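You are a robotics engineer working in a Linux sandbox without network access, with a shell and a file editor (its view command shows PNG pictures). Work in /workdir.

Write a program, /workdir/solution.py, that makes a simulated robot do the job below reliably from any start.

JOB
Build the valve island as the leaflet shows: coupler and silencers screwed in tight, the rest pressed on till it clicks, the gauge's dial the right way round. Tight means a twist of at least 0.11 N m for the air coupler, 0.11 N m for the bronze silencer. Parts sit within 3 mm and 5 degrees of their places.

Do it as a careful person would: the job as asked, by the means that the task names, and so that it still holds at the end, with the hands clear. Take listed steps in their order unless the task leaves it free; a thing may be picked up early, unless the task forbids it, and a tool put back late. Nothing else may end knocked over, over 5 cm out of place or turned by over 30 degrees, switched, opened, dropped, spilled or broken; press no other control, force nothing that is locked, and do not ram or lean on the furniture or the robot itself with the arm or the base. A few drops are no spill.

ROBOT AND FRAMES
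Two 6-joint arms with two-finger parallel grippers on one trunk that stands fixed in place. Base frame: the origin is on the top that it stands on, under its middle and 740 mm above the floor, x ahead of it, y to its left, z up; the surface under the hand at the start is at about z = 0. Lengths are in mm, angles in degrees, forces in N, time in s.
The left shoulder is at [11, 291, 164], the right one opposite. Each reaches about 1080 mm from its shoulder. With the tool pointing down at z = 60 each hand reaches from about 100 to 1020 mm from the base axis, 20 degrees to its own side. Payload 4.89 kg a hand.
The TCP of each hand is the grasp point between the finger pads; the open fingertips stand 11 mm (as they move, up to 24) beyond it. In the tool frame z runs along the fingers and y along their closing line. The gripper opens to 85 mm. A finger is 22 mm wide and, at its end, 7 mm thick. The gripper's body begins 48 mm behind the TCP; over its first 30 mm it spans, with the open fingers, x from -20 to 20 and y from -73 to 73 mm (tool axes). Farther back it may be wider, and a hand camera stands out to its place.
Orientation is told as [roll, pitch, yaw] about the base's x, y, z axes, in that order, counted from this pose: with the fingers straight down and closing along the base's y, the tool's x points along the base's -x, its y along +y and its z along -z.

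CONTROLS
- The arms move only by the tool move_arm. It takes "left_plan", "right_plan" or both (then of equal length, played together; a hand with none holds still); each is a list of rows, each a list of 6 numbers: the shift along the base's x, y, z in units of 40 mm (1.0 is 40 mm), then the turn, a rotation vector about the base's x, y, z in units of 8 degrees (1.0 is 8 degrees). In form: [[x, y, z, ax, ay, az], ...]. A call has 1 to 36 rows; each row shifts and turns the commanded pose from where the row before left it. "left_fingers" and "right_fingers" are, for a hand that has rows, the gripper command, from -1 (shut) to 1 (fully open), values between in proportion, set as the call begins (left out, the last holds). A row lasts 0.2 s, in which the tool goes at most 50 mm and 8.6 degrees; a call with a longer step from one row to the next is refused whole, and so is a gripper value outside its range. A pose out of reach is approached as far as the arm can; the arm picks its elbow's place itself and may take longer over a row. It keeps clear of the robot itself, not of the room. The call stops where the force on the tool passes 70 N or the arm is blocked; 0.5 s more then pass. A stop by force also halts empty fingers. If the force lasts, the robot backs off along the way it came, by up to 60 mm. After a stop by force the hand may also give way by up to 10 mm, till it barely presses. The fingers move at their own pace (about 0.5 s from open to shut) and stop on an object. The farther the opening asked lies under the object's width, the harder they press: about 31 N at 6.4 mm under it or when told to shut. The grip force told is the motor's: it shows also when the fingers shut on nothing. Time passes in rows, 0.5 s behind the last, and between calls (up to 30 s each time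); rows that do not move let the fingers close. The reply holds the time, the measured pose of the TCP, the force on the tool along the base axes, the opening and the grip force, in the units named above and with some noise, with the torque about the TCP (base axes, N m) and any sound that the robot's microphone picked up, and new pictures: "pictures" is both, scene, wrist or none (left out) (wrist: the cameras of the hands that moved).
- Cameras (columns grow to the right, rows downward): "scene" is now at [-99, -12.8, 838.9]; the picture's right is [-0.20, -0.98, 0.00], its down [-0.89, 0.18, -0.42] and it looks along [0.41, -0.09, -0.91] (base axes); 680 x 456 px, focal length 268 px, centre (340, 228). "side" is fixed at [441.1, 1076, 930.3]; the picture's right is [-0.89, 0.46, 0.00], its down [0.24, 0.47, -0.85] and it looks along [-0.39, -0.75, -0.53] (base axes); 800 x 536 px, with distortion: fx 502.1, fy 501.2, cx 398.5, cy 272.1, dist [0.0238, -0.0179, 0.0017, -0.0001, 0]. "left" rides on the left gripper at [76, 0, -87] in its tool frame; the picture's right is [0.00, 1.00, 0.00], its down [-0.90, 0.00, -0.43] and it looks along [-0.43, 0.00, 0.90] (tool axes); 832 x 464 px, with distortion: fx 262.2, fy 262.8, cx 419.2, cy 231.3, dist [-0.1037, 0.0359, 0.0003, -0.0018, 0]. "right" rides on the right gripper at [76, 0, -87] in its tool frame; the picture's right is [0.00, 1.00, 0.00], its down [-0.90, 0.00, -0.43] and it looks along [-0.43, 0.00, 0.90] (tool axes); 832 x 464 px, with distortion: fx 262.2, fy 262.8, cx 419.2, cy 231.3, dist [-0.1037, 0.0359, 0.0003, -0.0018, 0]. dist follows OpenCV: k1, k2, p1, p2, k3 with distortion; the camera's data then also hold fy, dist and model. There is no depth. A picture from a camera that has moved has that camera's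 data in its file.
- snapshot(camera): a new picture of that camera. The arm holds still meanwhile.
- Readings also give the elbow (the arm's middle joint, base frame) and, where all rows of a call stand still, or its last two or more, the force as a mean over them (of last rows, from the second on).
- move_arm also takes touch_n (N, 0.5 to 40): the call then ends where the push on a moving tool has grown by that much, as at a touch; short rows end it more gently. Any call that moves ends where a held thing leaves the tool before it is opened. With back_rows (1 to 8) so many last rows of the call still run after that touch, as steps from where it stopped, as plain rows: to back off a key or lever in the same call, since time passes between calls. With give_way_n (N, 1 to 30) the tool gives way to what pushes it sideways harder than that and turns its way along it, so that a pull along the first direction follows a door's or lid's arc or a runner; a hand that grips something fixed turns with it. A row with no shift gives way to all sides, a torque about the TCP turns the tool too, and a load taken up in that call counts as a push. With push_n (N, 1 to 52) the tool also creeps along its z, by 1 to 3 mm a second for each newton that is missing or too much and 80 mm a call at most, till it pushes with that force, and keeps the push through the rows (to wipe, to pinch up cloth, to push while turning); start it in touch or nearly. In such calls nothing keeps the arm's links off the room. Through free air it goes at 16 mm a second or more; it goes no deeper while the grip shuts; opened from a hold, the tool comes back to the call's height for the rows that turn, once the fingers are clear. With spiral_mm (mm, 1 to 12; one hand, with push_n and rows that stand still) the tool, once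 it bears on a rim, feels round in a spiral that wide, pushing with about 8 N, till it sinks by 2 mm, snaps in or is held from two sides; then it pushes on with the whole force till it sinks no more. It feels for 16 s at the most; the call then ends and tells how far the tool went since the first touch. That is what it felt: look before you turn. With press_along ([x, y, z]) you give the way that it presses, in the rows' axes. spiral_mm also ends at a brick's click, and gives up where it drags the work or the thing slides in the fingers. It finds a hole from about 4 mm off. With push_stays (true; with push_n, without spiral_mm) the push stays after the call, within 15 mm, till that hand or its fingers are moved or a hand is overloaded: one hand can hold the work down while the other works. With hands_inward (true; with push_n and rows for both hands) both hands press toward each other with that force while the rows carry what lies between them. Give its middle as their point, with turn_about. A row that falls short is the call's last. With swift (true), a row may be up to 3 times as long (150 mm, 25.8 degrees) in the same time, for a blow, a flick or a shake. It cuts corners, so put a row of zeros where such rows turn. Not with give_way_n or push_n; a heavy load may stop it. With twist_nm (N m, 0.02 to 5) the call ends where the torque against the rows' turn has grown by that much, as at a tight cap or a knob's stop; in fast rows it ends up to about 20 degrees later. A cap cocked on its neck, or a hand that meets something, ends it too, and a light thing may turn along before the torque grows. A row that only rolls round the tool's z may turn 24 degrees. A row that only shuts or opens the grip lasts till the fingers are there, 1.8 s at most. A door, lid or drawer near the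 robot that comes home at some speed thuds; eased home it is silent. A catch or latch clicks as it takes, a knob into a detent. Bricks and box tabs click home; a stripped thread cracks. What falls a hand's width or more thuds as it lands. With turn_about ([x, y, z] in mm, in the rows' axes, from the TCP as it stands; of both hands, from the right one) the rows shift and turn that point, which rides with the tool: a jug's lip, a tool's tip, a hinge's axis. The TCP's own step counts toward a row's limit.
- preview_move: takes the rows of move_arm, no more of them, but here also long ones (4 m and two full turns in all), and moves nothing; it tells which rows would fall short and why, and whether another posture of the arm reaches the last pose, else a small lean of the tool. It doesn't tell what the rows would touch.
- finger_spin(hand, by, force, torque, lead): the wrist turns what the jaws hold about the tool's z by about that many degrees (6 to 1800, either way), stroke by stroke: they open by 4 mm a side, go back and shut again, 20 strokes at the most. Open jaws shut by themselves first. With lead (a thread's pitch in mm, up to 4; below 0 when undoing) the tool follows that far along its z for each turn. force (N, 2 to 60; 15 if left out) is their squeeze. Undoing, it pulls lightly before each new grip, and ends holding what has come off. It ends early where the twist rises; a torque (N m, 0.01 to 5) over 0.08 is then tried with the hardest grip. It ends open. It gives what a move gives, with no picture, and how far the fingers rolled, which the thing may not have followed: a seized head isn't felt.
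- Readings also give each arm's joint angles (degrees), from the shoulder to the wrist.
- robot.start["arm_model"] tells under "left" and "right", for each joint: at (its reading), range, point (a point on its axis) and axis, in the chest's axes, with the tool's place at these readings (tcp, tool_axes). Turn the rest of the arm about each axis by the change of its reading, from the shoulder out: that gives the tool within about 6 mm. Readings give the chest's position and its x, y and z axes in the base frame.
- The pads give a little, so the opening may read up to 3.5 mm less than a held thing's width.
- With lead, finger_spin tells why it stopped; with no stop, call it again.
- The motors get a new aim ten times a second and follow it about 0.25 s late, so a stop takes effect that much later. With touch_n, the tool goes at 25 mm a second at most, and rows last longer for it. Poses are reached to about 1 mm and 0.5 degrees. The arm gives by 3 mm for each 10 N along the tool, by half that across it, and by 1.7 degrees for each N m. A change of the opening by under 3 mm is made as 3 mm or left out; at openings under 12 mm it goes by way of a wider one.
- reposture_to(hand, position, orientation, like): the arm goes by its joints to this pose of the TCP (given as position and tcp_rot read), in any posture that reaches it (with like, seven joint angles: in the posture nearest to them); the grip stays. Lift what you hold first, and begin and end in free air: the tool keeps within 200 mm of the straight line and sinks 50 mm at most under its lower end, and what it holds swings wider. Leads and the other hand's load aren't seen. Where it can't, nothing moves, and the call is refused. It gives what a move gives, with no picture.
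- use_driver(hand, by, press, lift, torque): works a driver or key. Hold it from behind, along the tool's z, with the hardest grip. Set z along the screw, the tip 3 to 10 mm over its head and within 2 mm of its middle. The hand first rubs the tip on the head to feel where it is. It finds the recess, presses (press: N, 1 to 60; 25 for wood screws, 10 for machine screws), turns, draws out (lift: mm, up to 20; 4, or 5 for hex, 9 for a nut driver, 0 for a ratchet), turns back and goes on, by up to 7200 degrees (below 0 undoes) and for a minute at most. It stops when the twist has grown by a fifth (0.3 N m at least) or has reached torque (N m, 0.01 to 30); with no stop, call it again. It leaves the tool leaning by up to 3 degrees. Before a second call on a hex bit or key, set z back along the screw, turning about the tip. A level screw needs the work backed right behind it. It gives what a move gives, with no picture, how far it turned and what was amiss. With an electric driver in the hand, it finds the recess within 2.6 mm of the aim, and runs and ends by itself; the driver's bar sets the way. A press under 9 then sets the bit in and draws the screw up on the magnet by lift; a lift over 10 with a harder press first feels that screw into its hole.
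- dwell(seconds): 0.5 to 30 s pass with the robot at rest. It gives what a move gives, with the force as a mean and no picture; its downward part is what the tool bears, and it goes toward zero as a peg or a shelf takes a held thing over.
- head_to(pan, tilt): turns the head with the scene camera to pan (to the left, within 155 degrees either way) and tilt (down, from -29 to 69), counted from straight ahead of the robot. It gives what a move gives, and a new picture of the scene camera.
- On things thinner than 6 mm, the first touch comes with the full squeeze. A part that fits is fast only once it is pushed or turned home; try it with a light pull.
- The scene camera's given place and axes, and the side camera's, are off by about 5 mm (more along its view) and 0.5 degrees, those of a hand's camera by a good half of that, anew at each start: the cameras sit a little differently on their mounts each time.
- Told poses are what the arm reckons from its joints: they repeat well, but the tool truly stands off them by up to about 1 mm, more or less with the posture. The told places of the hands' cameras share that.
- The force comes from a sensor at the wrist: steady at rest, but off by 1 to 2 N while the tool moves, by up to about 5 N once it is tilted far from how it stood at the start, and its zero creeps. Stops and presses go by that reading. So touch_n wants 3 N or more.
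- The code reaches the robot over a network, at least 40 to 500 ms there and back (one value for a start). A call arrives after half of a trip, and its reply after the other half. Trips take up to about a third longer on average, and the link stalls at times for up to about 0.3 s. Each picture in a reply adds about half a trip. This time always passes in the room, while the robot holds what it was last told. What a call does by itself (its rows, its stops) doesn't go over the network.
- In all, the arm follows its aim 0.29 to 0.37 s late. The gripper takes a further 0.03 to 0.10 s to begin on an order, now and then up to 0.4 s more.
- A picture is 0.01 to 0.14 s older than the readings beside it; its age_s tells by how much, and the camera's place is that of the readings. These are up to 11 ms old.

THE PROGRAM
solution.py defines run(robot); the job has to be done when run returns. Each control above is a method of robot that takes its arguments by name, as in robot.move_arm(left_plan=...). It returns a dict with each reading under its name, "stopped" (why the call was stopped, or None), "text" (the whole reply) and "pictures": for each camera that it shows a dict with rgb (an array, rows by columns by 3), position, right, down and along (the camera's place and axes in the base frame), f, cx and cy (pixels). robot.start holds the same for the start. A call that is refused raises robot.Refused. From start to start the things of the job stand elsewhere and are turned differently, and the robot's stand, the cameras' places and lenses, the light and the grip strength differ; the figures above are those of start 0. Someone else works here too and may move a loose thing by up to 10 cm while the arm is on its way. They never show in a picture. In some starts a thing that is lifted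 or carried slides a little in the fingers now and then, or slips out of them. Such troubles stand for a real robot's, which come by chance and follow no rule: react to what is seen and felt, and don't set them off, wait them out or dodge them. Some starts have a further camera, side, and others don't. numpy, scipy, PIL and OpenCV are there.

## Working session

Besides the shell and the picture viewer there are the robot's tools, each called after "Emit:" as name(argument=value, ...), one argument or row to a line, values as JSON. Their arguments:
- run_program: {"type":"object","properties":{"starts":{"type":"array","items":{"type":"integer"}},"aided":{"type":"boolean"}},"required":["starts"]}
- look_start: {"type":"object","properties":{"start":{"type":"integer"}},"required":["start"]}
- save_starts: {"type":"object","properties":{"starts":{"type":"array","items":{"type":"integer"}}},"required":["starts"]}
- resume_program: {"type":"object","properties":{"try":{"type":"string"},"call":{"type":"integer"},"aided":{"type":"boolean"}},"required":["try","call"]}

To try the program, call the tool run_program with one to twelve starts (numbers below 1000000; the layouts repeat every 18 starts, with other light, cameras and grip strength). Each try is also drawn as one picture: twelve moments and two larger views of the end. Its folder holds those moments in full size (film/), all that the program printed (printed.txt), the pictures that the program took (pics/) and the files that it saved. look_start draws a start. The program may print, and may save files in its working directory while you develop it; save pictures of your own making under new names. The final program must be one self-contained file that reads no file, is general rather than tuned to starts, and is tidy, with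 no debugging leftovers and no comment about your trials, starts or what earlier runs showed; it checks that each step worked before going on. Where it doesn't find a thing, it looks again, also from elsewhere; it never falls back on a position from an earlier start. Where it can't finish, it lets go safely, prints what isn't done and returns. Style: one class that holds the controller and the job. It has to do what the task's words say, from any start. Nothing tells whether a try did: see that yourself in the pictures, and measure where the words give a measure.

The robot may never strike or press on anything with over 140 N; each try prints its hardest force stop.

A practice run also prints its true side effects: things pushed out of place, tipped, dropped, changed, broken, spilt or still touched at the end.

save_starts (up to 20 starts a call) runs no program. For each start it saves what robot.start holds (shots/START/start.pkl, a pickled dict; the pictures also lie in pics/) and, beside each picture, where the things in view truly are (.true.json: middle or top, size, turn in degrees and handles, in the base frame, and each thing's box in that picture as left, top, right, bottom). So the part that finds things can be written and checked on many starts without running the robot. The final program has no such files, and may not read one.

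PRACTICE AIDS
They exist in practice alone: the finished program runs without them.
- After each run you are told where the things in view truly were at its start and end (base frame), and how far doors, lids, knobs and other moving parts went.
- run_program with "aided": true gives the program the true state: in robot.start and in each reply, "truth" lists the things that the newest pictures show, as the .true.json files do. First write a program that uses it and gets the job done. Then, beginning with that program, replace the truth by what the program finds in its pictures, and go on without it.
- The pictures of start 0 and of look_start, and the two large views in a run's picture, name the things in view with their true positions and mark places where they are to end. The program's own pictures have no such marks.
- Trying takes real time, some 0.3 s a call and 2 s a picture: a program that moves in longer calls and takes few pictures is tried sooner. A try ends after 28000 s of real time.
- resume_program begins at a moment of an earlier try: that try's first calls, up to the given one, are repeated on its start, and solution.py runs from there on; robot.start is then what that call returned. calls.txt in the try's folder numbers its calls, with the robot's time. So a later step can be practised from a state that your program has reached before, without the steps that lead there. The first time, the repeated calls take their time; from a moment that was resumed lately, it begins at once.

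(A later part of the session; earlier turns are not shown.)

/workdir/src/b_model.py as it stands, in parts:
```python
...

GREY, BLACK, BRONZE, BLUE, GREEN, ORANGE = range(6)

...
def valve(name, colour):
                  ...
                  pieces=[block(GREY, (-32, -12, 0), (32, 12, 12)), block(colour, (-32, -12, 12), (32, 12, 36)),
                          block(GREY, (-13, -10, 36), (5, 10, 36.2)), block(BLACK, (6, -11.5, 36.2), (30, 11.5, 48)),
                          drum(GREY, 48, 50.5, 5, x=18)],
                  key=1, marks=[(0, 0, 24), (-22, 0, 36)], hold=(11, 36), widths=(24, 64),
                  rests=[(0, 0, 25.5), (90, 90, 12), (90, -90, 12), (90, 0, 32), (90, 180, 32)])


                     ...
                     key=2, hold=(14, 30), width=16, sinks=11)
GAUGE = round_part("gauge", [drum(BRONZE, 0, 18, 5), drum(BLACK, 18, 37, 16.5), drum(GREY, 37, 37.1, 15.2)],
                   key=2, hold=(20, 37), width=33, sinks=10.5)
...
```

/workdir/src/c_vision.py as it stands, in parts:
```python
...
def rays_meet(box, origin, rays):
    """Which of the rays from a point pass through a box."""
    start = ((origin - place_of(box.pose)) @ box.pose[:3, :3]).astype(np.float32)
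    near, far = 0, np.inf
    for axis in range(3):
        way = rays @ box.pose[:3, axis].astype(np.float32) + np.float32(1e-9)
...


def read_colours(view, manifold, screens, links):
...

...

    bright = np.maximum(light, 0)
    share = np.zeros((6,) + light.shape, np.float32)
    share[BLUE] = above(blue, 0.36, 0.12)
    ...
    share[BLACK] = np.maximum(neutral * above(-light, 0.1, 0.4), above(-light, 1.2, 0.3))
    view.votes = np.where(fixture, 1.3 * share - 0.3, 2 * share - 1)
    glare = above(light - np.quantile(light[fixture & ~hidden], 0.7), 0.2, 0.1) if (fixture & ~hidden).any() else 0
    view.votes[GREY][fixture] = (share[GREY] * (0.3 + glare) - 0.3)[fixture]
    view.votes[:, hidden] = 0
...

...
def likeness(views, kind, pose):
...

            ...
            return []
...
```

View /workdir/v/a.png

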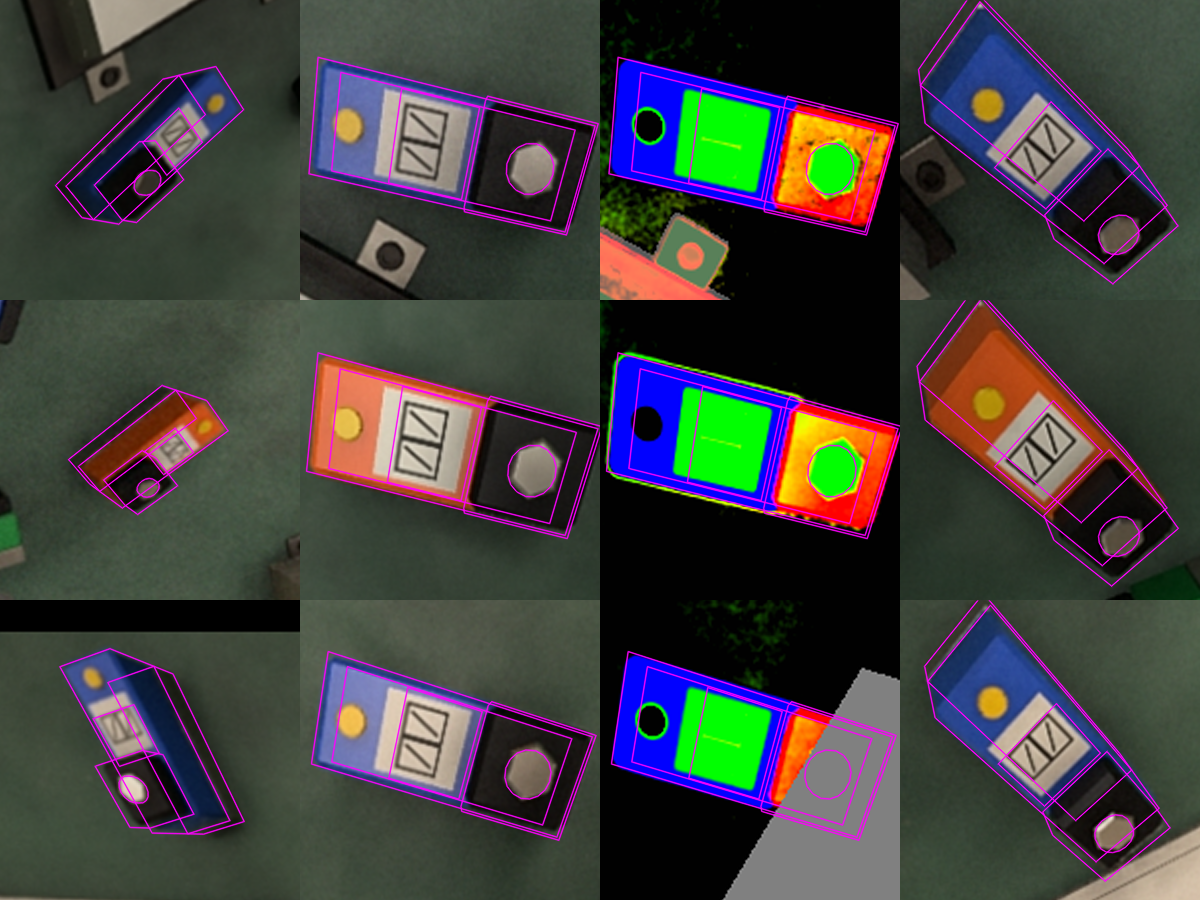

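```bash
cd /workdir && python - <<'E'
s=open('src/b_model.py').read()
s=s.replace('''block(GREY, (-13, -10, 36), (5, 10, 36.2)), block(BLACK, (6, -11.5, 36.2), (30, 11.5, 48)),
                          drum(GREY, 48, 50.5, 5, x=18)],''','''block(GREY, (-17, -10, 36), (3, 10, 36.2)), drum(BRONZE, 36, 36.5, 3.3, x=-24),
                          block(BLACK, (6, -11.5, 36.2), (30.5, 11.5, 48)), drum(GREY, 48, 50.5, 5, x=18)],''')
s=s.replace("(-22, 0, 36)","(-25, 0, 36)")
s=s.replace("GREY, BLACK, BRONZE, BLUE, GREEN, ORANGE = range(6)","GREY, WHITE, BLACK, BRONZE, BLUE, GREEN, ORANGE = range(7)")
s=s.replace("drum(GREY, 37, 37.1, 15.2)","drum(WHITE, 37, 37.1, 15.2)")
open('src/b_model.py','w').write(s)
s=open('src/c_vision.py').read()
s=s.replace('''    """Which of the rays from a point pass through a box."""''','''    """Which of the rays from a point pass through a box before they reach the bench."""''')
s=s.replace("    near, far = 0, np.inf\n","    near, far = 0, np.float32(origin[2]) / np.maximum(-rays[..., 2], 1e-3)\n")
s=s.replace("share = np.zeros((6,)","share = np.zeros((7,)")
s=s.replace('''    view.votes = np.where(fixture, 1.3 * share - 0.3, 2 * share - 1)
    glare = above(light - np.quantile(light[fixture & ~hidden], 0.7), 0.2, 0.1) if (fixture & ~hidden).any() else 0
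    view.votes[GREY][fixture] = (share[GREY] * (0.3 + glare) - 0.3)[fixture]
''','''    metal = cv2.medianBlur(np.clip(60 * light + 60, 0, 255).astype(np.uint8), int(20000 / origin[2]) | 1) / 60 - 1
    share[WHITE] = neutral * np.where(fixture, above(light - metal, 0.15, 0.08), above(light, 0.4, 0.2))
    view.votes = np.where(fixture, 1.3 * share - 0.3, 2 * share - 1)
    view.votes[GREY][fixture] = 0.3 * share[GREY][fixture] - 0.3
''')
s=s.replace('''    return min(votes / area, key_votes / key_area + 0.15 if key_area > 20 else 1, 1.1 - 1.5 * min(around))''','''    return min(votes / max(area, 0.4 * whole_area), key_votes / key_area + 0.15, 1.1 - 1.5 * min(around))''')
s=s.replace("    votes, area, key_votes, key_area, around = 0.0, 1e-9, 0.0, 1e-9, []","    votes, area, whole_area, key_votes, key_area, around = 0.0, 1e-9, 0.0, 0.0, 1e-9, []")
s=s.replace("        ring = cv2.dilate(whole","        whole_area += cv2.countNonZero(whole) * view.weight\n        ring = cv2.dilate(whole")
s=s.replace("        if max(clearness for _, clearness in needles) < 0.08:","        print('needle',state[:3],np.round(100*np.array(needles)[:,1]),np.array(needles)[:,0])\n        if max(clearness for _, clearness in needles) < 0.08:")
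open('src/c_vision.py','w').write(s)
E
(python t4.py 0 1 2 4 5 6 7 8 > o1.txt 2>&1 & python t4.py 9 10 11 12 13 14 15 17 > o2.txt 2>&1; wait); cat o1.txt o2.txt
```

```text
needle [ 346.9 -218.2   54.6] [0.] [163.]
needle [ 347.5 -238.    54.6] [1.] [198.6]
needle [ 345.2 -172.6   54.6] [0.] [95.3]
needle [344.6  -7.7  54.6] [ 1. 13. 16.] [265.  252.  107.3]
needle [ 345.9 -132.6   54.6] [1. 2.] [279.1  96.3]
needle [345.6 -47.8  54.6] [ 3.  5. 22.] [ 82.  259.7 117.1]
needle [ 301.  -409.7   38.6] [24. 14.  7.] [134.3 296.4 173.1]
needle [ 308.2 -429.3   38.6] [3. 6. 5.] [297.6 124.3  95. ]
needle [ 359.3 -307.4   38.6] [2.] [247.1]
needle [345.3 -89.5  54.6] [1. 1.] [118.6 274. ]
needle [ 354.4 -215.8   18.6] [0.] [190.]
needle [344.9 -89.3  54.6] [1. 2.] [274.4 115.8]
needle [ 353.9 -243.    18.6] [1.] [178.2]
needle [ 266.2 -243.    18.6] [2. 1.] [34.4  4.6]
needle [356.6  64.3  18.6] [2. 1. 1.] [  8.9 214.8 201.4]
needle [354.6  33.6  18.6] [1. 1. 1.] [113.7 229.4 165.2]
needle [267.4  69.3  18.6] [4. 4. 1.] [296.1 316.1 301. ]
needle [ 390.9 -365.8   38.6] [0. 1. 9.] [249.5 209.6 140.9]
needle [ 352.4 -164.4   18.6] [0. 1.] [171.2 278.4]
needle [345.5 -15.   18.6] [1. 0. 1.] [153.5 140.6 124.6]
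needle [ 374.4 -313.6   18.6] [1. 7.] [196.8 216.4]
needle [ 352.2 -114.9   18.6] [ 0.  1. 20.] [139.2 138.4  54.1]
needle [345.  -47.1  54.6] [ 3.  4. 22.] [ 77.5 263.4 114.3]
needle [348.8 -65.   18.6] [1. 0. 1.] [67.8 50.8 88. ]
needle [ 344.9 -129.6   54.6] [0.] [120.9]
needle [ 375.5 -409.4   18.6] [2. 1. 5.] [256.6 122.7 164.7]
needle [356.4  64.2  18.6] [2. 2. 1.] [  7. 215. 201.]
needle [ 302.3 -412.6   38.6] [10. 24. 12.] [200.9 125.8 305.8]
needle [350.5 -65.3  18.6] [1. 0. 0.] [77.7 57.  99.4]
needle [ 352.1 -114.7   18.6] [ 0.  1. 20.] [139.5 139.7  53.1]
needle [ 302.7 -412.4   38.6] [10. 24. 11.] [199.1 128.9 301.9]
needle [344.8  -6.3  54.6] [ 1. 10. 19.] [357.4 264.5 111.8]
needle [ 299.6 -424.5   18.6] [ 3.  6. 25.] [ 93.1   6.3 132.8]
needle [345.8 -15.   18.6] [1. 0. 1.] [154.  141.7 126.1]
needle [ 351.8 -165.7   18.6] [0.] [161.3]
needle [ 297.9 -416.3   18.6] [21.  9. 14.] [112.4 264.4 149.5]
needle [267.5  68.6  18.6] [4. 4. 2.] [296.4 321.2 301.1]
needle [356.3  64.1  18.6] [2. 2. 1.] [  6.5 215.  200.7]
needle [ 299.1 -424.6   18.6] [ 3.  5. 24.] [ 90.5   5.1 129.3]
needle [355.6  64.2  18.6] [1. 2. 2.] [192.4 216.7 201.4]
needle [267.7  69.5  18.6] [4. 4. 1.] [294.1 314.3 299.5]
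needle [340.3  -9.4  54.6] [ 3. 20. 12.] [286.3 276.9  81.3]
needle [346.7 -15.   18.6] [1. 0. 1.] [157.4 143.7 131.7]
needle [351.4 -65.3  18.6] [0. 1. 0.] [ 62.3  83.7 186.4]
needle [ 352.7 -114.4   18.6] [0. 1.] [145.6 143.8]
needle [ 300.1 -417.1   27.9] [27. 24. 19.] [134.6 135.2 135.6]
start 0 17 0.6 5.6
  min blu 0.54
   FALSE gauge [ 352.2 -114.9   18.6] [ 41.9 -24.5] 0 0.53
   FALSE gauge [345.  -47.1  54.6] [34.7 43.2] 0 0.36
   FALSE gauge [344.8  -6.3  54.6] [34.5 84.1] 0 0.31
needle [322.7 -74.9  54.6] [ 0. 11.] [307.   92.2]
needle [323.6 -75.1  54.6] [ 1. 11.] [334.3  96.3]
needle [344.4  52.2  54.6] [ 1.  3. 19.] [ 70.1 262.6 116.1]
needle [341.8 -31.   54.6] [1.] [179.5]
needle [ 358.7 -208.2   38.6] [3.] [237.3]
needle [355.6 164.6  18.6] [1. 1. 1.] [  1.7 204.2 212.1]
needle [356.4 132.   18.6] [1. 1. 1.] [ 11.8 200.8 280.4]
needle [267.4 169.6  18.6] [1. 2. 3.] [ 74.  308.4 296.1]
needle [342.8  11.3  54.6] [1.] [52.1]
needle [ 352.2 -142.9   18.6] [1. 1.] [301.8  48.4]
needle [ 263.6 -142.5   18.6] [1. 1. 1.] [250.5 168.2   8.6]
needle [ 353.2 -110.    18.6] [1. 5.] [90.3 76.6]
needle [352.8  84.5  18.6] [0. 1. 1.] [110.8 167.6  79.1]
needle [346.8 -65.8  18.6] [2. 1.] [ 57.3 231.6]
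needle [ 368.6 -326.2   18.6] [ 2.  3. 20.] [140.4 111.  192.2]
needle [ 373.7 -213.9   18.6] [1. 5.] [194.7 187.7]
needle [347.6  34.9  18.6] [26.  1.  1.] [ 73.9  34.7 289.1]
needle [ 202.4 -425.6   18.6] [16. 19. 21.] [199.3 202.5 199.7]
needle [347.6 -15.9  18.6] [1. 9.] [130.7  56.7]
needle [344.3  51.5  54.6] [ 1.  4. 19.] [ 79.5 262.3 116. ]
needle [ 202.4 -425.6   18.6] [16. 19. 21.] [199.1 202.4 199.6]
needle [355.6 131.9  18.6] [1. 1. 1.] [ 11.6 204.5 286.9]
needle [355.3 164.7  18.6] [1. 1. 1.] [  1.2 204.7 212.3]
needle [353.   84.5  18.6] [0. 1. 1.] [320.5  12.8  81.3]
needle [267.3 169.9  18.6] [1. 2. 3.] [ 73.9 307.6 295.7]
needle [351.2  34.8  18.6] [1. 1. 1.] [ 97.3 210.8  38.3]
needle [352.7  84.1  18.6] [0. 1. 1.] [109.1 164.7  77.7]
needle [337.1  11.1  54.6] [1.] [27.9]
needle [267.3 172.6  18.6] [2. 0. 1.] [ 71.2   0.  317.1]
needle [267.3 166.   18.6] [1. 7. 3.] [292.2 212.4 323. ]
needle [355.7 165.1  18.6] [1. 1. 0.] [ -0.8 206.6 216.7]
needle [333.5  33.9  18.6] [1. 1.] [205.7 150.1]
needle [323.3 -75.2  54.6] [ 1. 11.] [336.2  94.8]
needle [343.8  90.5  54.6] [ 1. 11. 13.] [256.9 261.5 103.9]
needle [267.9 170.2  18.6] [1. 3. 2.] [ 76.7 292.3 304.7]
needle [ 202.6 -425.7   18.6] [17. 20.] [198.  201.3]
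needle [347.7 -15.6  18.6] [ 1. 10.] [365.2  57.7]
needle [ 202.1 -425.5   18.6] [16. 19. 21.] [200.7 204.1 201.2]
needle [346.1 -65.7  18.6] [2. 1.] [ 52.5 235. ]
needle [351.4  84.3  18.6] [0. 1. 1.] [160.4  65.8 143.9]
needle [ 263.8 -142.7   18.6] [1. 1. 1.] [248.6 168.3   8.2]
needle [ 353.  -109.5   18.6] [1. 6.] [53.5 75. ]
needle [345.7  34.5  18.6] [1. 0.] [ 26.8 305.3]
needle [ 352.  -142.4   18.6] [1. 1.] [301.6  45.1]
needle [345.8 -16.3  18.6] [1. 1.] [179.7  13. ]
start 1 18 0.6 5.1
  min blu 0.48
   FALSE gauge [347.6  34.9  18.6] [38.3 25.1] 0 0.53
   FALSE gauge [347.7 -15.6  18.6] [ 38.4 -25.4] 0 0.44
   FALSE gauge [323.6 -75.1  54.6] [ 14.3 -84.8] 0 0.45
   FALSE gauge [331.  103.3  16.5] [21.7 93.5] 90 0.33
needle [ 288.6 -160.6   54.6] [23.  0.] [169.7   0. ]
needle [323.7 -75.1  54.6] [ 0. 14.] [287.4  97.5]
needle [344.9 -29.7  54.6] [0.] [45.6]
needle [345.1  53.5  54.6] [ 3.  4. 31.] [ 63.  262.  122.5]
needle [ 359.9 -207.    38.6] [1.] [256.6]
needle [ 352.7 -110.1   18.6] [1. 7.] [63.1 75.9]
needle [ 353.5 -141.9   18.6] [1. 1.] [134.6 141.4]
needle [ 263.6 -142.4   18.6] [1. 1. 2.] [166.8 258.5  11.5]
needle [267.9 169.8  18.6] [2. 2. 3.] [ 54.8 311.6 304.3]
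needle [356.4 164.6  18.6] [1. 3. 2.] [223.7 204.4 205.1]
needle [ 254.9 -422.6   18.6] [26. 19. 27.] [174.7 179.9 174.8]
needle [347.7 -65.1  18.6] [0. 1.] [ 24.5 337.5]
needle [353.8  84.4  18.6] [0. 1. 0.] [168.8 150.2  86.3]
needle [ 375.1 -213.2   18.6] [1. 5.] [193.4 186.8]
needle [347.9 -15.   18.6] [0. 0.] [25.6  0. ]
needle [345.3  53.6  54.6] [ 3.  3. 24.] [ 63.  261.5 123.5]
needle [351.5  34.7  18.6] [1. 0. 1.] [ 2.  42.4 60. ]
needle [357.4 131.2  18.6] [1. 1. 1.] [359.8 131.7 339.7]
needle [356.2 164.4  18.6] [1. 3. 2.] [223.1 204.  204.7]
needle [354.   84.4  18.6] [0. 1. 0.] [168.9 152.1 143.7]
needle [351.8  35.   18.6] [1. 0. 1.] [ 0.1 41.  62.1]
needle [268.5 170.5  18.6] [2. 2. 3.] [ 45.6 307.7 300.1]
needle [ 254.8 -422.5   18.6] [25. 19. 26.] [175.5 180.7 175.6]
needle [353.8  84.5  18.6] [0. 1. 0.] [169.4 151.6 143.7]
needle [344.3  12.2  54.6] [0.] [43.2]
needle [267.8 171.8  18.6] [3. 2. 2.] [ 49.7 209.9 300.2]
needle [ 254.8 -422.5   18.6] [25. 19. 26.] [175.5 180.7 175.6]
needle [267.5 165.1  18.6] [ 2. 13.  4.] [300.8 216.1 333.2]
needle [355.8 164.7  18.6] [1. 3. 2.] [225.3 206.4 206.9]
needle [335.3  34.7  18.6] [0. 1.] [222.8 173.7]
needle [324.2 -75.6  54.6] [ 0. 12.] [292.  100.8]
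needle [268.1 169.9  18.6] [2. 3. 2.] [ 55.6 303.2 310.7]
needle [275.7 175.7  18.6] [7. 2. 1.] [ 96.8 241.6 276.4]
needle [345.2  89.9  54.6] [ 1. 16. 10.] [285.9 249.6 105.6]
needle [ 254.5 -422.5   18.6] [19. 26. 24.] [180.6 175.3 176.7]
needle [348.7 -14.7  18.6] [0. 0.] [29.6  0. ]
needle [346.4 -66.   18.6] [0. 1.] [ 26.4 348.4]
needle [351.9  84.7  18.6] [1. 0. 0.] [133.3  69.3  87.9]
needle [ 254.6 -422.8   18.6] [25. 19. 26.] [172.8 178.1 172.9]
needle [344.4  53.2  54.6] [4.] [264.9]
needle [ 261.9 -142.1   18.6] [1. 1. 2.] [217.6 267.6   7.4]
needle [ 352.8 -110.5   18.6] [1. 6.] [65.4 78.5]
needle [345.6  34.8  18.6] [0. 0.] [ 26.9 293.4]
needle [ 353.5 -141.8   18.6] [1. 1.] [134.7 141.5]
needle [346.8 -15.4  18.6] [0. 0.] [21.  42.1]
start 2 17 0.6 5.5
   off bronze silencer [362.0, -270.0, 34.0] 0 [ 362.8 -268.2   41. ] 0 0.7
  min gre 0.43
   FALSE gauge [335.3  47.2  52.5] [24.5 37. ] 90 0.33
   FALSE gauge [345.2  89.9  54.6] [34.4 79.7] 0 0.33
   FALSE gauge [323.7 -75.1  54.6] [ 12.9 -85.3] 0 0.4
needle [ 347.4 -217.1   54.6] [0.] [55.5]
needle [ 347.3 -237.2   54.6] [1.] [188.]
needle [ 345.4 -172.4   54.6] [0.] [48.5]
needle [345.3  -8.4  54.5] [ 1. 16. 11.] [266.9 250.8 114.3]
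needle [ 345.8 -133.5   54.6] [2. 3.] [264.4  99.5]
needle [345.8 -48.5  54.5] [ 1.  7. 21.] [101.7 252.2 118.9]
needle [ 360.3 -305.1   38.6] [2.] [249.4]
needle [346.3 -89.   54.6] [3. 1. 0.] [ 88.7 276.2   0. ]
needle [ 355.5 -214.5   18.6] [0.] [325.1]
needle [ 354.5 -242.3   18.6] [1.] [176.]
needle [ 266.5 -242.1   18.6] [0. 1.] [ 32.6 240. ]
needle [346.  -88.7  54.5] [1. 3.] [278.4  89.3]
needle [ 352.8 -164.    18.6] [0. 1.] [194.7  87.8]
needle [ 462.8 -439.6   18.6] [16. 11. 13.] [128.7 133.2 134.1]
needle [356.9  65.6  18.6] [1. 3. 1.] [103.6 202.1 193.5]
needle [355.1  34.3  18.6] [0. 1. 1.] [289.8 220.9 315.4]
needle [267.9  68.6  18.6] [2. 3. 2.] [ 70.1 295.8 314.7]
needle [347.  -14.   18.6] [0. 1. 0.] [131.7 168.1 190.2]
needle [ 352.4 -113.9   18.6] [1. 0. 1.] [227.8  29.2 289.2]
needle [345.8 -47.4  54.6] [ 2.  5. 23.] [ 65.8 255.4 121.3]
needle [350.4 -64.   18.6] [0. 0. 1.] [102.5  65.8 313.9]
needle [ 345.8 -133.3   54.5] [2. 3.] [265.2  99.7]
needle [357.1  65.6  18.6] [1. 3. 1.] [104.8 201.9  23.8]
needle [ 462.9 -440.1   18.6] [17. 11. 13.] [127.4 131.6 132.7]
needle [350.4 -64.2  18.6] [0. 0. 1.] [101.6  66.8 315.2]
needle [ 267.6 -242.2   18.6] [1.] [40.4]
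needle [ 345.5 -172.1   54.6] [0.] [46.5]
needle [ 352.4 -113.6   18.6] [1. 0. 1.] [229.6  26.1 288.1]
needle [345.5  -5.7  54.6] [ 1. 10. 17.] [ 87.7 251.6 122.3]
needle [346.4  25.8  54.6] [6. 3. 3.] [256.8 214.7 292.7]
needle [348.3 -14.   18.6] [1. 1. 0.] [ 40.  171.3 317.4]
needle [ 353.1 -163.7   18.6] [0. 1.] [196.6  89.9]
needle [ 462.9 -439.9   18.6] [17. 11. 13.] [128.  132.4 133.3]
needle [267.8  69.8  18.6] [3. 2. 1.] [ 66.  296.4 309. ]
needle [356.7  65.9  18.6] [1. 3. 1.] [103.5 204.3 196.3]
needle [ 463.  -440.    18.6] [17. 11. 13.] [127.9 132.1 133.2]
needle [356.1  65.8  18.6] [1. 3. 1.] [100.2 206.1 199. ]
needle [268.1  68.6  18.6] [2. 3. 2.] [ 71.  293.9 314.9]
needle [343.9  -8.9  54.6] [ 1. 18. 12.] [270.2 256.9 104.8]
needle [347.4 -14.6  18.6] [0. 1. 0.] [244.6 163.8 324.8]
needle [350.9 -64.2  18.6] [0. 0. 1.] [ 71.7 104.  312.3]
needle [ 353.3 -114.9   18.6] [1. 1.] [105.7  47.4]
start 4 17 0.6 3.7
   off push-in fitting [325.0, -274.0, 10.0] 101 [ 325.3 -274.2    8. ] 90 0.86
  min blu 0.52
   FALSE gauge [345.8 -48.5  54.5] [34.9 40.8] 0 0.49
   FALSE gauge [345.3  -8.4  54.5] [34.4 80.9] 0 0.33
   FALSE gauge [ 349.3 -127.4   52.5] [ 38.3 -38.1] 90 0.32
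needle [345.   95.2  54.6] [1. 1. 6.] [ 76.7 207.9 263.8]
needle [ 296.5 -150.    54.6] [3. 3.] [204.1  85.5]
needle [320.6 -73.6  54.6] [ 1. 10.] [355.4  89.2]
needle [323.5 -75.7  54.6] [1. 6.] [316.4  99.5]
needle [343.8  53.2  54.6] [ 2.  3. 13.] [ 97.  268.1  56.8]
needle [343.7 -31.7  54.6] [1.] [321.9]
needle [ 359.8 -208.6   38.6] [3.] [244.3]
needle [268.1 169.7  18.6] [4. 2. 3.] [ 77.5 305.4 303.1]
needle [355.5 164.2  18.6] [0. 6. 2.] [208.1 210.8 205.9]
needle [355.8 133.2  18.6] [0. 1. 1.] [359.1 211.3  78.7]
needle [353.4  84.6  18.6] [0. 0. 1.] [294.5 290.3 165.8]
needle [ 352.9 -143.    18.6] [1. 1.] [122.8 130.2]
needle [ 264.4 -142.9   18.6] [1. 1. 2.] [  9.6 262.9  14.5]
needle [ 352.8 -110.2   18.6] [2. 5.] [83.1 91. ]
needle [ 267.5 -431.9   18.6] [21. 15. 25.] [134.  134.3 137.2]
needle [349.4 -65.5  18.6] [1. 0.] [343.9 159.1]
needle [ 367.7 -326.1   18.6] [ 4.  5. 20.] [136.1  73.9 215.2]
needle [351.1  34.9  18.6] [0. 0. 1.] [ 25.4 245.  105.3]
needle [ 374.2 -214.    18.6] [2. 5.] [195.9 189.5]
needle [356.7 132.4  18.6] [0. 1. 1.] [  3.1 202.3  87.3]
needle [348.6 -16.6  18.6] [1. 0.] [16.  0.]
needle [355.4 164.2  18.6] [0. 6. 2.] [208.4 211.  206.1]
needle [343.8  53.   54.6] [ 2.  3. 11.] [ 96.2 268.   59.2]
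needle [352.9  84.5  18.6] [0. 0. 1.] [296.6 292.6 164.1]
needle [350.9  34.5  18.6] [4. 0. 1.] [ 24.3 245.  103. ]
needle [ 267.7 -431.8   18.6] [22. 15. 25.] [135.8 136.2 138.9]
needle [343.8  11.2  54.6] [0.] [77.7]
needle [353.1  84.6  18.6] [0. 0. 1.] [295.5 291.5 165.1]
needle [268.  169.2  18.6] [4. 2. 3.] [ 73.6 306.9 305.6]
needle [ 267.8 -431.9   18.6] [22. 16. 25.] [135.8 136.2 138.8]
needle [267.8 169.8  18.6] [4. 2. 2.] [ 76.5 305.8 303.7]
needle [355.8 164.4  18.6] [1. 5. 1.] [  3.7 210.2 206.1]
needle [323.4 -75.5  54.6] [1. 6.] [315.9  99.6]
needle [344.   90.8  54.6] [ 1. 14. 12.] [286.1 265.1 101.4]
needle [267.6 169.4  18.6] [4. 3. 2.] [ 74.9 305.6 307.4]
needle [349.  -16.4  18.6] [1.] [15.9]
needle [ 267.7 -431.5   18.6] [21. 15. 25.] [137.1 137.7 140.2]
needle [346.9 -65.7  18.6] [1. 0.] [347.6 132. ]
needle [351.   84.3  18.6] [0. 1. 0.] [306.1 156.7 167.4]
needle [ 264.4 -142.9   18.6] [1. 1. 2.] [  9.6 262.2  14.6]
needle [ 267.7 -431.6   18.6] [21. 15. 25.] [136.9 137.5 140. ]
needle [ 353.6 -109.6   18.6] [3. 6.] [57.7 95.3]
needle [347.6  33.7  18.6] [0. 0.] [69.4 58.3]
needle [ 353.3 -143.    18.6] [1. 1.] [125.3 133. ]
start 5 18 0.6 6.2
   off push-in fitting [235.0, 4.0, 11.0] 105 [235.3   2.6   8. ] 90 0.41
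  min blu 0.38
   FALSE gauge [333.3  46.   52.5] [23.1 36.6] 90 0.38
   FALSE gauge [344.   90.8  54.6] [33.8 81.4] 0 0.35
   FALSE gauge [333.5 117.9  16.5] [ 23.3 108.4] 90 0.34
   FALSE gauge [320.6 -73.6  54.6] [ 10.4 -83. ] 0 0.37
needle [295.1  76.6  54.6] [5. 4. 2.] [257.  220.7 281. ]
needle [ 263.6 -163.2   54.6] [2. 1.] [ 84.1 275.4]
needle [ 295.7 -190.6   54.6] [1.] [159.4]
needle [295.1  41.2  54.6] [ 1. 16. 12.] [287.2 251.6 106.5]
needle [ 273.1 -120.9   54.6] [1. 3.] [359.4 244.6]
needle [295.5   2.4  54.6] [ 1.  3. 45.] [ 90.8 268.  116.1]
needle [295.4 -83.1  54.6] [1. 2. 5.] [272.1  95.7  52. ]
needle [ 252.1 -360.3   38.6] [ 7. 26. 17.] [220.1 134.3 302.8]
needle [ 310.2 -255.5   38.6] [3.] [259.8]
needle [295.3 -39.1  54.6] [2. 1. 3.] [100.  272.2 269.4]
needle [295.6 -38.9  54.6] [1. 2. 3.] [272.5 101.1 267.8]
needle [307.2 114.3  18.6] [0. 1. 1.] [208.1 204.4 204.3]
needle [304.4  82.6  18.6] [0. 1. 1.] [118.2 230.6 268. ]
needle [218.  118.5  18.6] [2. 3. 1.] [ 69.4 297.2 303. ]
needle [ 304.9 -166.1   18.6] [0.] [328.7]
needle [ 303.9 -192.3   18.6] [1.] [171.4]
needle [ 216.7 -193.1   18.6] [1. 1.] [ 33.9 117.5]
needle [296.8  34.8  18.6] [0. 1. 0.] [155.4 267.4 131.7]
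needle [ 302.8 -115.2   18.6] [0. 0. 1.] [100.3 134.9 333.3]
needle [ 250.2 -374.    18.6] [ 6. 25.  2.] [ 92.2 135.7 119.9]
needle [303.  -65.1  18.6] [1. 0. 4.] [63.6 91.7 56.2]
needle [301.4 -15.4  18.6] [0. 1. 1.] [169.4 184.1  81.6]
needle [295.4   2.6  54.6] [ 1.  2. 45.] [ 90.6 269.  116.8]
needle [295.6 -83.2  54.6] [1. 2. 5.] [270.4  96.4  53.3]
needle [307.1 114.4  18.6] [0. 1. 1.] [208.6 204.7 204.6]
needle [298.8 -15.   18.6] [0. 1. 1.] [ 58.3 257.2  62.7]
< truncated lines 279-509 >
needle [ 304.7 -364.2   18.6] [1. 1. 0.] [149.3 317.2 309.4]
needle [ 306.4 -558.4   18.6] [3. 6. 6.] [77.  86.7 91.7]
needle [ 217.4 -598.6   18.6] [1.] [287.9]
needle [ 303.6 -591.5   18.6] [0. 2.] [174.4 149. ]
needle [ 302.2 -515.2   18.6] [0. 2. 1.] [ 43.2 130.   63. ]
needle [ 247.2 -765.9   18.6] [10. 11.] [108.9 151.8]
needle [ 189.8 -775.1   18.6] [ 3. 24.  1.] [ 79.6 247.7  11. ]
needle [ 301.9 -415.4   18.6] [0. 1.] [ 38.8 132.1]
needle [ 309.1 -779.6   38.5] [2. 0.] [136.5 353.6]
needle [ 313.9 -662.4   18.6] [3.] [245.]
needle [ 302.1 -465.4   18.6] [2. 1.] [340.  120.3]
needle [ 308.2 -286.    18.6] [1. 3.] [200.6 205.3]
needle [ 193.5 -689.    38.6] [4.] [291.5]
needle [ 295.9 -393.2   54.6] [5. 7.] [ 96.3 213. ]
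needle [ 304.4 -364.1   18.6] [1. 1. 0.] [148.9 317.3 311. ]
needle [ 306.5 -558.7   18.6] [3. 5. 6.] [78.3 87.6 92.4]
needle [ 192.5 -775.3   18.6] [4. 1.] [95.2 11.4]
needle [ 326.2 -776.6   18.6] [1. 3.] [129.  115.9]
needle [ 302.4 -414.3   18.6] [8. 0. 0.] [137.8  37.3 143.6]
needle [ 217.  -598.    18.6] [1.] [287.1]
needle [ 255.6 -770.3   38.6] [ 9. 10.] [158.3 121.5]
needle [ 300.6 -464.9   18.6] [2. 1. 1.] [344.4 113.4 315.4]
needle [ 247.  -766.1   18.6] [ 9. 12.] [107.3 150.3]
needle [ 302.4 -414.4   18.6] [13.  0.  0.] [136.4  37.6 142.4]
needle [ 305.2 -363.8   18.6] [1. 1. 0.] [154.5 313.2  83.3]
needle [ 218.6 -280.6   18.6] [2. 2. 2.] [ 78.8 305.  315.8]
needle [ 308.2 -286.8   18.6] [1. 4.] [340.8 201.3]
needle [ 217.  -284.8   18.6] [ 1. 10.  4.] [298.3 211.2 327.9]
needle [ 301.9 -415.5   18.6] [0. 1.] [ 38.7 130.8]
needle [ 218.  -280.9   18.6] [2. 2. 2.] [ 75.  318.4 308. ]
needle [ 310.3 -323.6   18.6] [5. 3.] [262.6 277.4]
needle [ 304.9 -465.5   18.6] [1. 0.] [ 52.1 165.7]
needle [ 302.2 -514.9   18.6] [0. 2. 1.] [ 41.4 132.   61.5]
needle [ 306.5 -559.4   18.6] [3. 5. 4.] [79.1 87.5 90.7]
needle [ 218.2 -281.9   18.6] [1. 3. 3.] [ 77.6 301.  310.5]
needle [ 303.1 -591.6   18.6] [1. 2.] [173.5 146.2]
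needle [ 250.6 -767.4   28.8] [14. 13.] [135.4 137.3]
start 11 18 0.6 4.7
  min gau 0.39
   FALSE gauge [ 289.9 -402.3   52.5] [30.2 37.5] 90 0.44
   FALSE gauge [ 283.3 -332.6   16.5] [ 23.6 107.2] 90 0.58
   FALSE gauge [ 293.4 -446.6   52.5] [33.6 -6.9] 90 0.46
   FALSE gauge [ 281.5 -490.7   52.5] [ 21.8 -50.9] 90 0.31
needle [ 273.7 -525.2   54.6] [ 0.  1. 12.] [278.3  97.2  94.6]
needle [ 296.1 -396.3   54.5] [2. 2. 2.] [ 61.6 266.2 258. ]
needle [ 309.5 -657.5   38.6] [3.] [237.3]
needle [ 260.1 -796.3   18.6] [16. 17.] [149.3 151. ]
needle [ 306.7 -560.    18.6] [4. 2. 6.] [74.1 69.  89.3]
needle [ 217.7 -599.    18.6] [1.] [285.9]
needle [ 303.4 -593.4   18.6] [2. 2.] [183.  176.2]
needle [ 302.5 -516.4   18.6] [0. 0. 1.] [339.5  95.2  72.9]
needle [ 217.3 -282.    18.6] [1. 3. 3.] [298.  306.9 303.4]
needle [ 307.1 -287.    18.6] [1. 2.] [199.5 198.6]
needle [ 304.  -365.2   18.6] [0. 0. 1.] [179.2  92.2 174.9]
needle [ 313.3 -660.9   18.6] [ 4. 20.] [261.4 106.2]
needle [ 302.3 -466.4   18.6] [0. 0.] [ 50.4 124.3]
needle [ 302.8 -416.5   18.6] [0. 0. 1.] [81.5 20.7 40.8]
needle [ 194.3 -690.6   38.6] [3.] [287.3]
needle [ 307.  -559.7   18.6] [4. 3. 7.] [75.6 70.4 90.4]
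needle [ 307.1 -286.3   18.6] [1. 2.] [203.4 201. ]
needle [ 303.5 -365.2   18.6] [0. 0. 1.] [179.7  88.2 174.1]
needle [ 218.  -598.8   18.6] [1.] [284.3]
needle [ 251.3 -485.4   54.6] [2. 0. 2.] [271.7  15.2 104.5]
needle [ 301.7 -466.4   18.6] [0. 0. 1.] [ 49.2 121.1  90.6]
needle [ 260.1 -796.1   18.6] [16. 17.] [151.2 152.9]
needle [ 304.4 -365.    18.6] [0. 0. 1.] [180.1  95.1 155.2]
needle [ 217.2 -281.3   18.6] [1. 3. 2.] [ 68.5 304.2 305.8]
needle [ 304.4 -365.4   18.6] [0. 0. 1.] [176.9  95.  174.4]
needle [ 217.7 -280.6   18.6] [1. 2. 2.] [ 70.1 304.1 301.2]
needle [ 287.5 -417.8   18.6] [0. 1.] [221.3 226.4]
needle [ 310.6 -325.2   18.6] [4. 4.] [269.9 267.1]
needle [ 305.2 -467.3   18.6] [0. 1.] [360.2 136.3]
needle [ 302.2 -516.4   18.6] [0. 0. 1.] [340.8  93.4  70.5]
needle [ 306.9 -561.    18.6] [3. 2. 4.] [77.  72.3 91.7]
needle [ 217.  -282.3   18.6] [1. 3. 3.] [299.7 305.3 309.4]
needle [ 302.9 -592.9   18.6] [2. 2.] [186.5 180.1]
start 12 18 0.6 4.1
  min cou 0.54
   FALSE gauge [ 290.6 -403.8   52.5] [30.7 36.6] 90 0.45
   FALSE gauge [ 292.5 -448.2   52.5] [32.6 -7.7] 90 0.49
   FALSE gauge [ 281.  -492.    52.5] [ 21.2 -51.5] 90 0.34
   FALSE gauge [ 298.3 -348.6   16.5] [38.5 91.9] 90 0.35
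needle [325.5 -76.2  54.5] [1. 9.] [326.1 100. ]
needle [346.2  90.2  54.6] [ 2.  2. 11.] [287.5 244.4 109. ]
needle [346.  -32.3  54.6] [1.] [264.2]
needle [346.1  51.6  54.6] [ 2.  5. 22.] [ 85.8 257.7 119.5]
needle [ 305.1 -317.7   38.6] [11.  6.  4.] [169.6 120.7 121. ]
needle [346.1   9.8  54.5] [2.] [278.2]
needle [ 358.6 -143.2   18.6] [2. 2. 5.] [ 24.4 176.1 324. ]
needle [ 354.5 -109.6   18.6] [2. 6.] [58.1 77.8]
needle [356.6 163.9  18.6] [1. 3. 2.] [213.7 202.9 198.6]
needle [350.1 -65.8  18.6] [1. 1.] [ 46.7 360.4]
needle [268.4 169.9  18.6] [3. 4. 2.] [ 76.8 302.3 304.8]
needle [ 299.5 -324.8   18.6] [ 4. 15.  3.] [ 88.  129.8 290.2]
needle [353.8  84.9  18.6] [0. 1. 1.] [299.9   6.3  53.1]
needle [237.1  37.5  54.6] [2.] [26.7]
needle [352.  -15.8  18.6] [ 1. 21.] [350.5  45.1]
needle [352.8  34.5  18.6] [1. 0. 1.] [319.5   9.1  70.5]
needle [346.2  52.3  54.6] [ 2.  4. 22.] [ 84.3 257.8 120.7]
needle [237.    4.1  54.6] [1.] [276.2]
needle [ 358.3 -143.1   18.6] [2. 2. 5.] [ 22.1 176.9 324.3]
needle [356.9 164.4  18.6] [1. 3. 2.] [214.8 204.4 200.7]
needle [346.4  90.9  54.6] [ 2.  1. 13.] [284.2 246.9 111.6]
needle [354.3  84.5  18.6] [0. 1. 1.] [296.5   9.7  56.7]
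needle [352.6  34.7  18.6] [1. 0. 1.] [318.3   7.4  69.1]
needle [268.5 170.6  18.6] [3. 1. 3.] [ 76.8 306.9 307.4]
needle [ 304.6 -316.8   38.6] [11.  8.  6.] [173.5 121.6 324.7]
needle [ 299.6 -324.7   18.6] [ 4.  3. 15.] [ 88.5 289.7 130.8]
needle [254.9  19.7  18.6] [2.] [31.1]
needle [354.1  84.9  18.6] [0. 1. 1.] [297.3   6.8  53.9]
needle [ 299.3 -324.2   18.6] [ 4. 14.  3.] [ 88.  131.8 120.5]
needle [346.1   9.7  54.6] [2.] [278.2]
needle [254.8 -19.5  18.6] [2.] [297.7]
needle [268.3 173.   18.6] [5. 0. 1.] [ 57.3   0.  303.1]
needle [267.7 165.5  18.6] [ 2. 13.  5.] [302.2 206.4 320.9]
needle [357.1 164.4  18.6] [1. 3. 2.] [214.6 203.9 200.6]
needle [352.   34.1  18.6] [0. 1.] [11.9 65.4]
needle [325.2 -76.   54.6] [ 1. 10.] [326.9  98.1]
needle [ 299.8 -324.4   18.6] [ 4.  7. 15.] [ 90.4 240.3 134.2]
needle [346.4  89.5  54.6] [3. 0. 9.] [289.1   0.  107.5]
needle [353.  -15.6  18.6] [ 1. 22.] [347.7  98.6]
needle [351.  -65.8  18.6] [1. 1.] [ 51.4 360.2]
needle [352.   84.2  18.6] [0. 1. 1.] [313.2 248.7 182.7]
needle [ 263.1 -141.8   18.6] [1. 2.] [197.9   5.5]
needle [ 356.6 -111.4   18.6] [ 1. 12.  2.] [ 73.4 298.4  87.8]
needle [350.4  34.1  18.6] [0. 0.] [ 10.2 265.2]
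needle [350.8 -16.7  18.6] [1. 1.] [358.2 127.4]
needle [ 301.  -318.1   27.9] [16. 15. 16.] [130.4 135.6 131. ]
start 13 18 0.6 5.3
  min blu 0.31
   FALSE gauge [339.6  43.7  52.5] [28.8 33.8] 90 0.55
   FALSE gauge [352.  -15.8  18.6] [ 41.2 -25.7] 0 0.34
   FALSE gauge [325.2 -76.   54.6] [ 14.4 -85.9] 0 0.39
   FALSE gauge [353.2  99.4  16.5] [42.4 89.5] 90 0.32
needle [ 345.6 -239.2   54.6] [1.] [131.6]
needle [ 346.  -218.8   54.6] [0.] [187.5]
needle [ 344.2 -174.    54.6] [1.] [272.4]
needle [343.7  25.5  54.6] [8. 3. 3.] [253.4 223.3 260.9]
needle [343.8  -9.5  54.6] [ 2. 15. 12.] [287.8 267.5 105.2]
needle [ 344.5 -133.7   54.6] [1. 2.] [268.9  95.5]
needle [344.2 -48.5  54.5] [ 1.  5. 44.] [103.6 262.8 118.4]
needle [ 359.6 -307.3   38.6] [2.] [210.3]
needle [343.9 -89.8  54.6] [2. 2.] [ 99.4 273.6]
needle [ 353.2 -242.8   18.6] [1.] [128.1]
needle [ 354.1 -215.4   18.6] [0.] [187.4]
needle [ 266.1 -243.    18.6] [1. 2.] [29.6  3.8]
needle [ 453.6 -483.3   18.6] [19. 18. 14.] [153.5 158.3 150.9]
needle [343.9 -90.   54.5] [2. 1.] [273.1  99.4]
needle [ 351.8 -164.8   18.6] [0. 1.] [259.2 128.8]
needle [355.6  64.   18.6] [1. 3. 2.] [215.7 201.4 204.2]
needle [267.   68.2  18.6] [3. 4. 1.] [ 74.3 301.1 296.6]
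needle [353.4  31.9  18.6] [1. 1. 1.] [335.  125.6 263.5]
needle [345.6 -15.1  18.6] [1. 0. 1.] [302.8 222.9 135.1]
needle [ 375.1 -313.4   18.6] [17.  5.] [ 37.6 226.5]
needle [ 351.2 -114.8   18.6] [0. 1. 7.] [49.2 17.4 53.5]
needle [343.8 -47.8  54.6] [ 2.  3. 36.] [104.5 265.7 116.6]
needle [347.9 -65.4  18.6] [1. 1. 1.] [100.3  38.2  52.2]
needle [ 344.1 -133.9   54.6] [1. 2.] [270.8  94.1]
needle [ 453.6 -483.4   18.6] [20. 18. 14.] [152.9 157.6 150.2]
needle [ 225.3 -309.9   18.6] [1. 5.] [248.1  24.9]
needle [355.5  63.6  18.6] [1. 4. 2.] [215.1 199.6 202.4]
needle [348.3 -65.1  18.6] [1. 1. 1.] [103.2  38.9  99.9]
needle [ 344.2 -173.2   54.6] [1.] [146.4]
needle [ 351.9 -114.8   18.6] [0. 1.] [110.2  19.3]
needle [343.8  -7.3  54.6] [ 0. 11. 16.] [ 19.4 268.3 110.9]
needle [346.8 -14.9  18.6] [1. 0. 1.] [295.2 220.4 143.8]
needle [ 351.2 -164.6   18.6] [0. 1.] [263.3 126.1]
needle [267.1  67.9  18.6] [4. 4. 1.] [299.1 301.  296.2]
needle [355.3  64.1  18.6] [1. 4. 2.] [217.3 202.5 204.9]
needle [ 453.7 -483.4   18.6] [20. 18. 14.] [153.2 157.9 150.6]
needle [266.2  67.7  18.6] [3. 4. 1.] [305.9 306.8 302.5]
needle [355.1  63.7  18.6] [1. 4. 2.] [217.2 201.1 206.6]
needle [ 453.5 -483.6   18.6] [20. 18. 14.] [151.3 156.  148.6]
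needle [339.5 -10.1  54.6] [ 2. 14. 10.] [275.6 278.   78.7]
needle [347.3 -15.3  18.6] [0. 1. 1.] [295.3 215.5 144.7]
needle [344.3 -49.7  54.6] [1. 7.] [107.8 262.9]
needle [347.9 -65.4  18.6] [1. 1. 1.] [ 38.1 100.2  51.4]
needle [ 351.8 -114.7   18.6] [0. 1.] [108.2  17.9]
start 14 16 0.6 5.3
   off air coupler [409.0, -316.0, 11.0] 90 [ 408.3 -316.1   11.3] 98 0.78
  min gau 0.54
   FALSE gauge [344.2 -48.5  54.5] [34.2 41.4] 0 0.44
   FALSE gauge [343.8  -9.5  54.6] [33.8 80.4] 0 0.32
needle [ 345.4 -218.1   54.6] [0.] [352.6]
needle [ 345.1 -238.1   54.6] [1.] [206.2]
needle [ 343.3 -173.4   54.6] [0.] [44.8]
needle [344.3  26.3  54.6] [6. 2. 2.] [252.  220.1 300.6]
needle [343.8  -8.   54.5] [ 1. 14. 14.] [118.4 253.6 106.8]
needle [ 344.5 -133.1   54.6] [1. 3.] [268.8  95.6]
needle [344.4 -47.8  54.6] [ 1.  4. 19.] [ 96.7 259.  116.2]
needle [ 359.6 -306.2   38.6] [2.] [231.2]
needle [344.7 -89.9  54.6] [1. 1. 0.] [106.8 265.2   0. ]
needle [ 289.3 -532.9   18.6] [22. 21. 18.] [55.7 57.7 51.6]
needle [ 353.7 -215.4   18.6] [0.] [326.7]
needle [ 352.9 -242.8   18.6] [1.] [182.2]
needle [ 266.  -242.5   18.6] [1. 2.] [363.8   0.2]
needle [344.6 -89.3  54.5] [1. 2.] [264.3 101.6]
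needle [ 351.8 -164.    18.6] [0. 1.] [266.5 314.9]
needle [353.6  32.6  18.6] [1. 0. 1.] [281.9 318.9 249.8]
needle [356.7  64.9  18.6] [1. 2. 1.] [ 11.9 199.7 203.4]
needle [267.3  69.5  18.6] [2. 3. 1.] [ 59.7 301.6 302.3]
needle [346.1 -14.6  18.6] [1. 0. 1.] [101.2  19.4 112. ]
needle [ 352.  -114.1   18.6] [0. 1. 1.] [107.1 111.6 323.9]
needle [344.5 -47.4  54.6] [ 1.  4. 19.] [ 98.5 258.7 118. ]
needle [349.  -64.2  18.6] [1. 0. 1.] [273.8  67.6 283.4]
needle [ 344.5 -133.3   54.6] [1. 3.] [267.9  95.7]
needle [355.8  65.2  18.6] [1. 2. 2.] [ 78.4 202.7 207.8]
needle [349.1 -64.4  18.6] [1. 0. 1.] [273.3  68.8 282.7]
needle [ 343.6 -172.7   54.6] [0.] [41.4]
needle [ 351.5 -114.2   18.6] [0. 1. 1.] [104.1 109.6 325.8]
needle [343.9  -5.9  54.6] [ 0. 10. 17.] [129.6 266.6 109.7]
needle [343.3 108.9  54.6] [ 2.  3. 10.] [246.8 274.3 100.3]
needle [347.7 -14.2  18.6] [1. 0. 1.] [114.8  19.4 123.7]
needle [ 289.4 -533.    18.6] [22. 21. 18.] [56.8 58.7 52.6]
needle [ 351.7 -163.9   18.6] [0. 1.] [267.4 315.1]
needle [267.3  68.6  18.6] [1. 3. 1.] [ 67.9 302.1 297.5]
needle [355.7  65.9  18.6] [1. 2. 2.] [ 77.  206.2 211. ]
needle [267.9  69.   18.6] [2. 3. 1.] [ 63.6 298.5 295. ]
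needle [340.   -9.4  54.6] [ 1. 18. 10.] [278.6 275.   82.5]
needle [ 289.1 -532.8   18.6] [22. 21. 18.] [54.4 56.3 50.1]
needle [346.8 -14.6  18.6] [1. 0. 1.] [106.3  20.4 116.5]
needle [ 289.3 -533.    18.6] [22. 21. 18.] [56.3 58.2 52.1]
needle [ 289.6 -533.    18.6] [21. 21. 18.] [58.2 60.1 54.1]
needle [350.1 -64.5  18.6] [0. 1. 1.] [131.4 267.3 276.2]
needle [ 352.3 -114.6   18.6] [0. 1.] [109.4 111.9]
start 15 17 0.6 4.3
   off bronze silencer [393.0, -334.0, 10.0] 91 [ 390.9 -335.5   13.8] 78 0.89
  min ora 0.45
   FALSE gauge [344.5 -47.4  54.6] [34.7 42.6] 0 0.47
   FALSE gauge [343.8  -8.   54.5] [34. 82.] 0 0.32
   FALSE gauge [ 347.  -126.3   52.5] [ 37.2 -36.3] 90 0.33
needle [ 345.4 -218.3   54.6] [0.] [325.4]
needle [ 345.2 -239.    54.6] [1.] [128.4]
needle [344.1  -0.3  54.6] [3. 2. 0.] [104.6  63.2  95.2]
needle [ 341.8 -173.1   54.6] [0.] [6.4]
needle [ 342.9 -134.1   54.6] [1. 3.] [248.1  99.6]
needle [343.6 -48.3  54.5] [ 1.  5. 17.] [ 96.6 265.3 126.7]
needle [ 359.  -306.    38.6] [1.] [224.3]
needle [343.  -89.9  54.6] [3. 2. 0.] [ 95.3 262.4   0. ]
needle [343.2 -89.6  54.6] [1. 3.] [261.9  96.6]
needle [ 353.3 -215.8   18.6] [0.] [311.2]
needle [ 352.7 -243.6   18.6] [1.] [130.6]
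needle [ 264.7 -242.8   18.6] [1. 1.] [ 14.1 244.9]
needle [265.9  70.3  18.6] [6. 1. 1.] [ 77.1 302.4 304.4]
needle [353.8  64.8  18.6] [1. 4. 1.] [205.9 208.7 207.8]
needle [355.8  32.6  18.6] [0. 0. 1.] [296.8 211.4 146. ]
needle [ 350.1 -164.3   18.6] [0. 0.] [ 5.6 92.7]
needle [352.  -15.6  18.6] [0. 0. 0.] [162.  303.9 291.1]
needle [ 215.7 -307.5   38.6] [1. 1.] [311.2 292.2]
needle [ 349.8 -114.7   18.6] [0. 0. 1.] [140.5 182.8 108.2]
needle [343.2 -48.4  54.6] [ 1.  5. 18.] [ 95.4 266.5 123.8]
needle [346.6 -65.8  18.6] [0. 0. 1.] [27.2 20.2 76.2]
needle [ 343.1 -134.5   54.6] [1. 3.] [266.6  99.8]
needle [ 265.  -105.6   18.6] [1.] [11.2]
needle [355.3  32.8  18.6] [0. 0. 1.] [300.1 314.8 144.5]
needle [354.1  64.8  18.6] [1. 3. 1.] [205.1 208.5 207.5]
needle [ 223.9 -309.9   18.6] [0. 2.] [291.2  13. ]
needle [346.1 -65.3  18.6] [0. 0. 1.] [23.1 14.8 74. ]
needle [ 350.1 -114.8   18.6] [0. 0. 1.] [141.1 182.2 109.3]
needle [ 344.3 -173.2   54.6] [0.] [14.1]
needle [352.5 -15.5  18.6] [0. 0. 0.] [163.4 300.  287.2]
needle [ 350.2 -164.5   18.6] [0. 0.] [ 7.8 93.3]
needle [265.8  71.2  18.6] [7. 1. 1.] [ 74.3 301.6 308.1]
needle [265.9  70.9  18.6] [7. 1. 1.] [ 74.4 307.5 302.1]
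needle [354.   64.5  18.6] [1. 4. 1.] [204.1 206.9 205.9]
needle [ 353.2 -215.7   18.6] [0.] [311.3]
needle [355.7  34.9  18.6] [0. 0. 1.] [205.8 305.5 284.8]
needle [353.6  65.2  18.6] [1. 3. 1.] [208.  211.1 210.3]
needle [265.8  70.3  18.6] [6. 1. 1.] [ 77.  302.5 304.5]
needle [337.2 -10.3  54.6] [ 1. 17. 10.] [285.8 292.9  79.9]
needle [346.1 -15.6  18.6] [0. 1. 0.] [219.1  24.4 309.4]
needle [347.4 -65.6  18.6] [0. 0. 1.] [22.6 27.  82.7]
needle [ 350.8 -115.2   18.6] [0. 0.] [140.9 178.4]
start 17 16 0.6 4.2
   MISSED pressure gauge [207.0, -399.0, 19.0] 0
   off air coupler [368.0, -294.0, 19.0] 48 [ 366.8 -285.7   23.5] 0 0.91
  min ora 0.40
   FALSE gauge [343.6 -48.3  54.5] [34. 42.] 0 0.46
   FALSE gauge [331.8  17.7  16.5] [ 22.2 108. ] 90 0.47
   FALSE gauge [ 339.8 -125.9   52.5] [ 30.2 -35.6] 90 0.31
```

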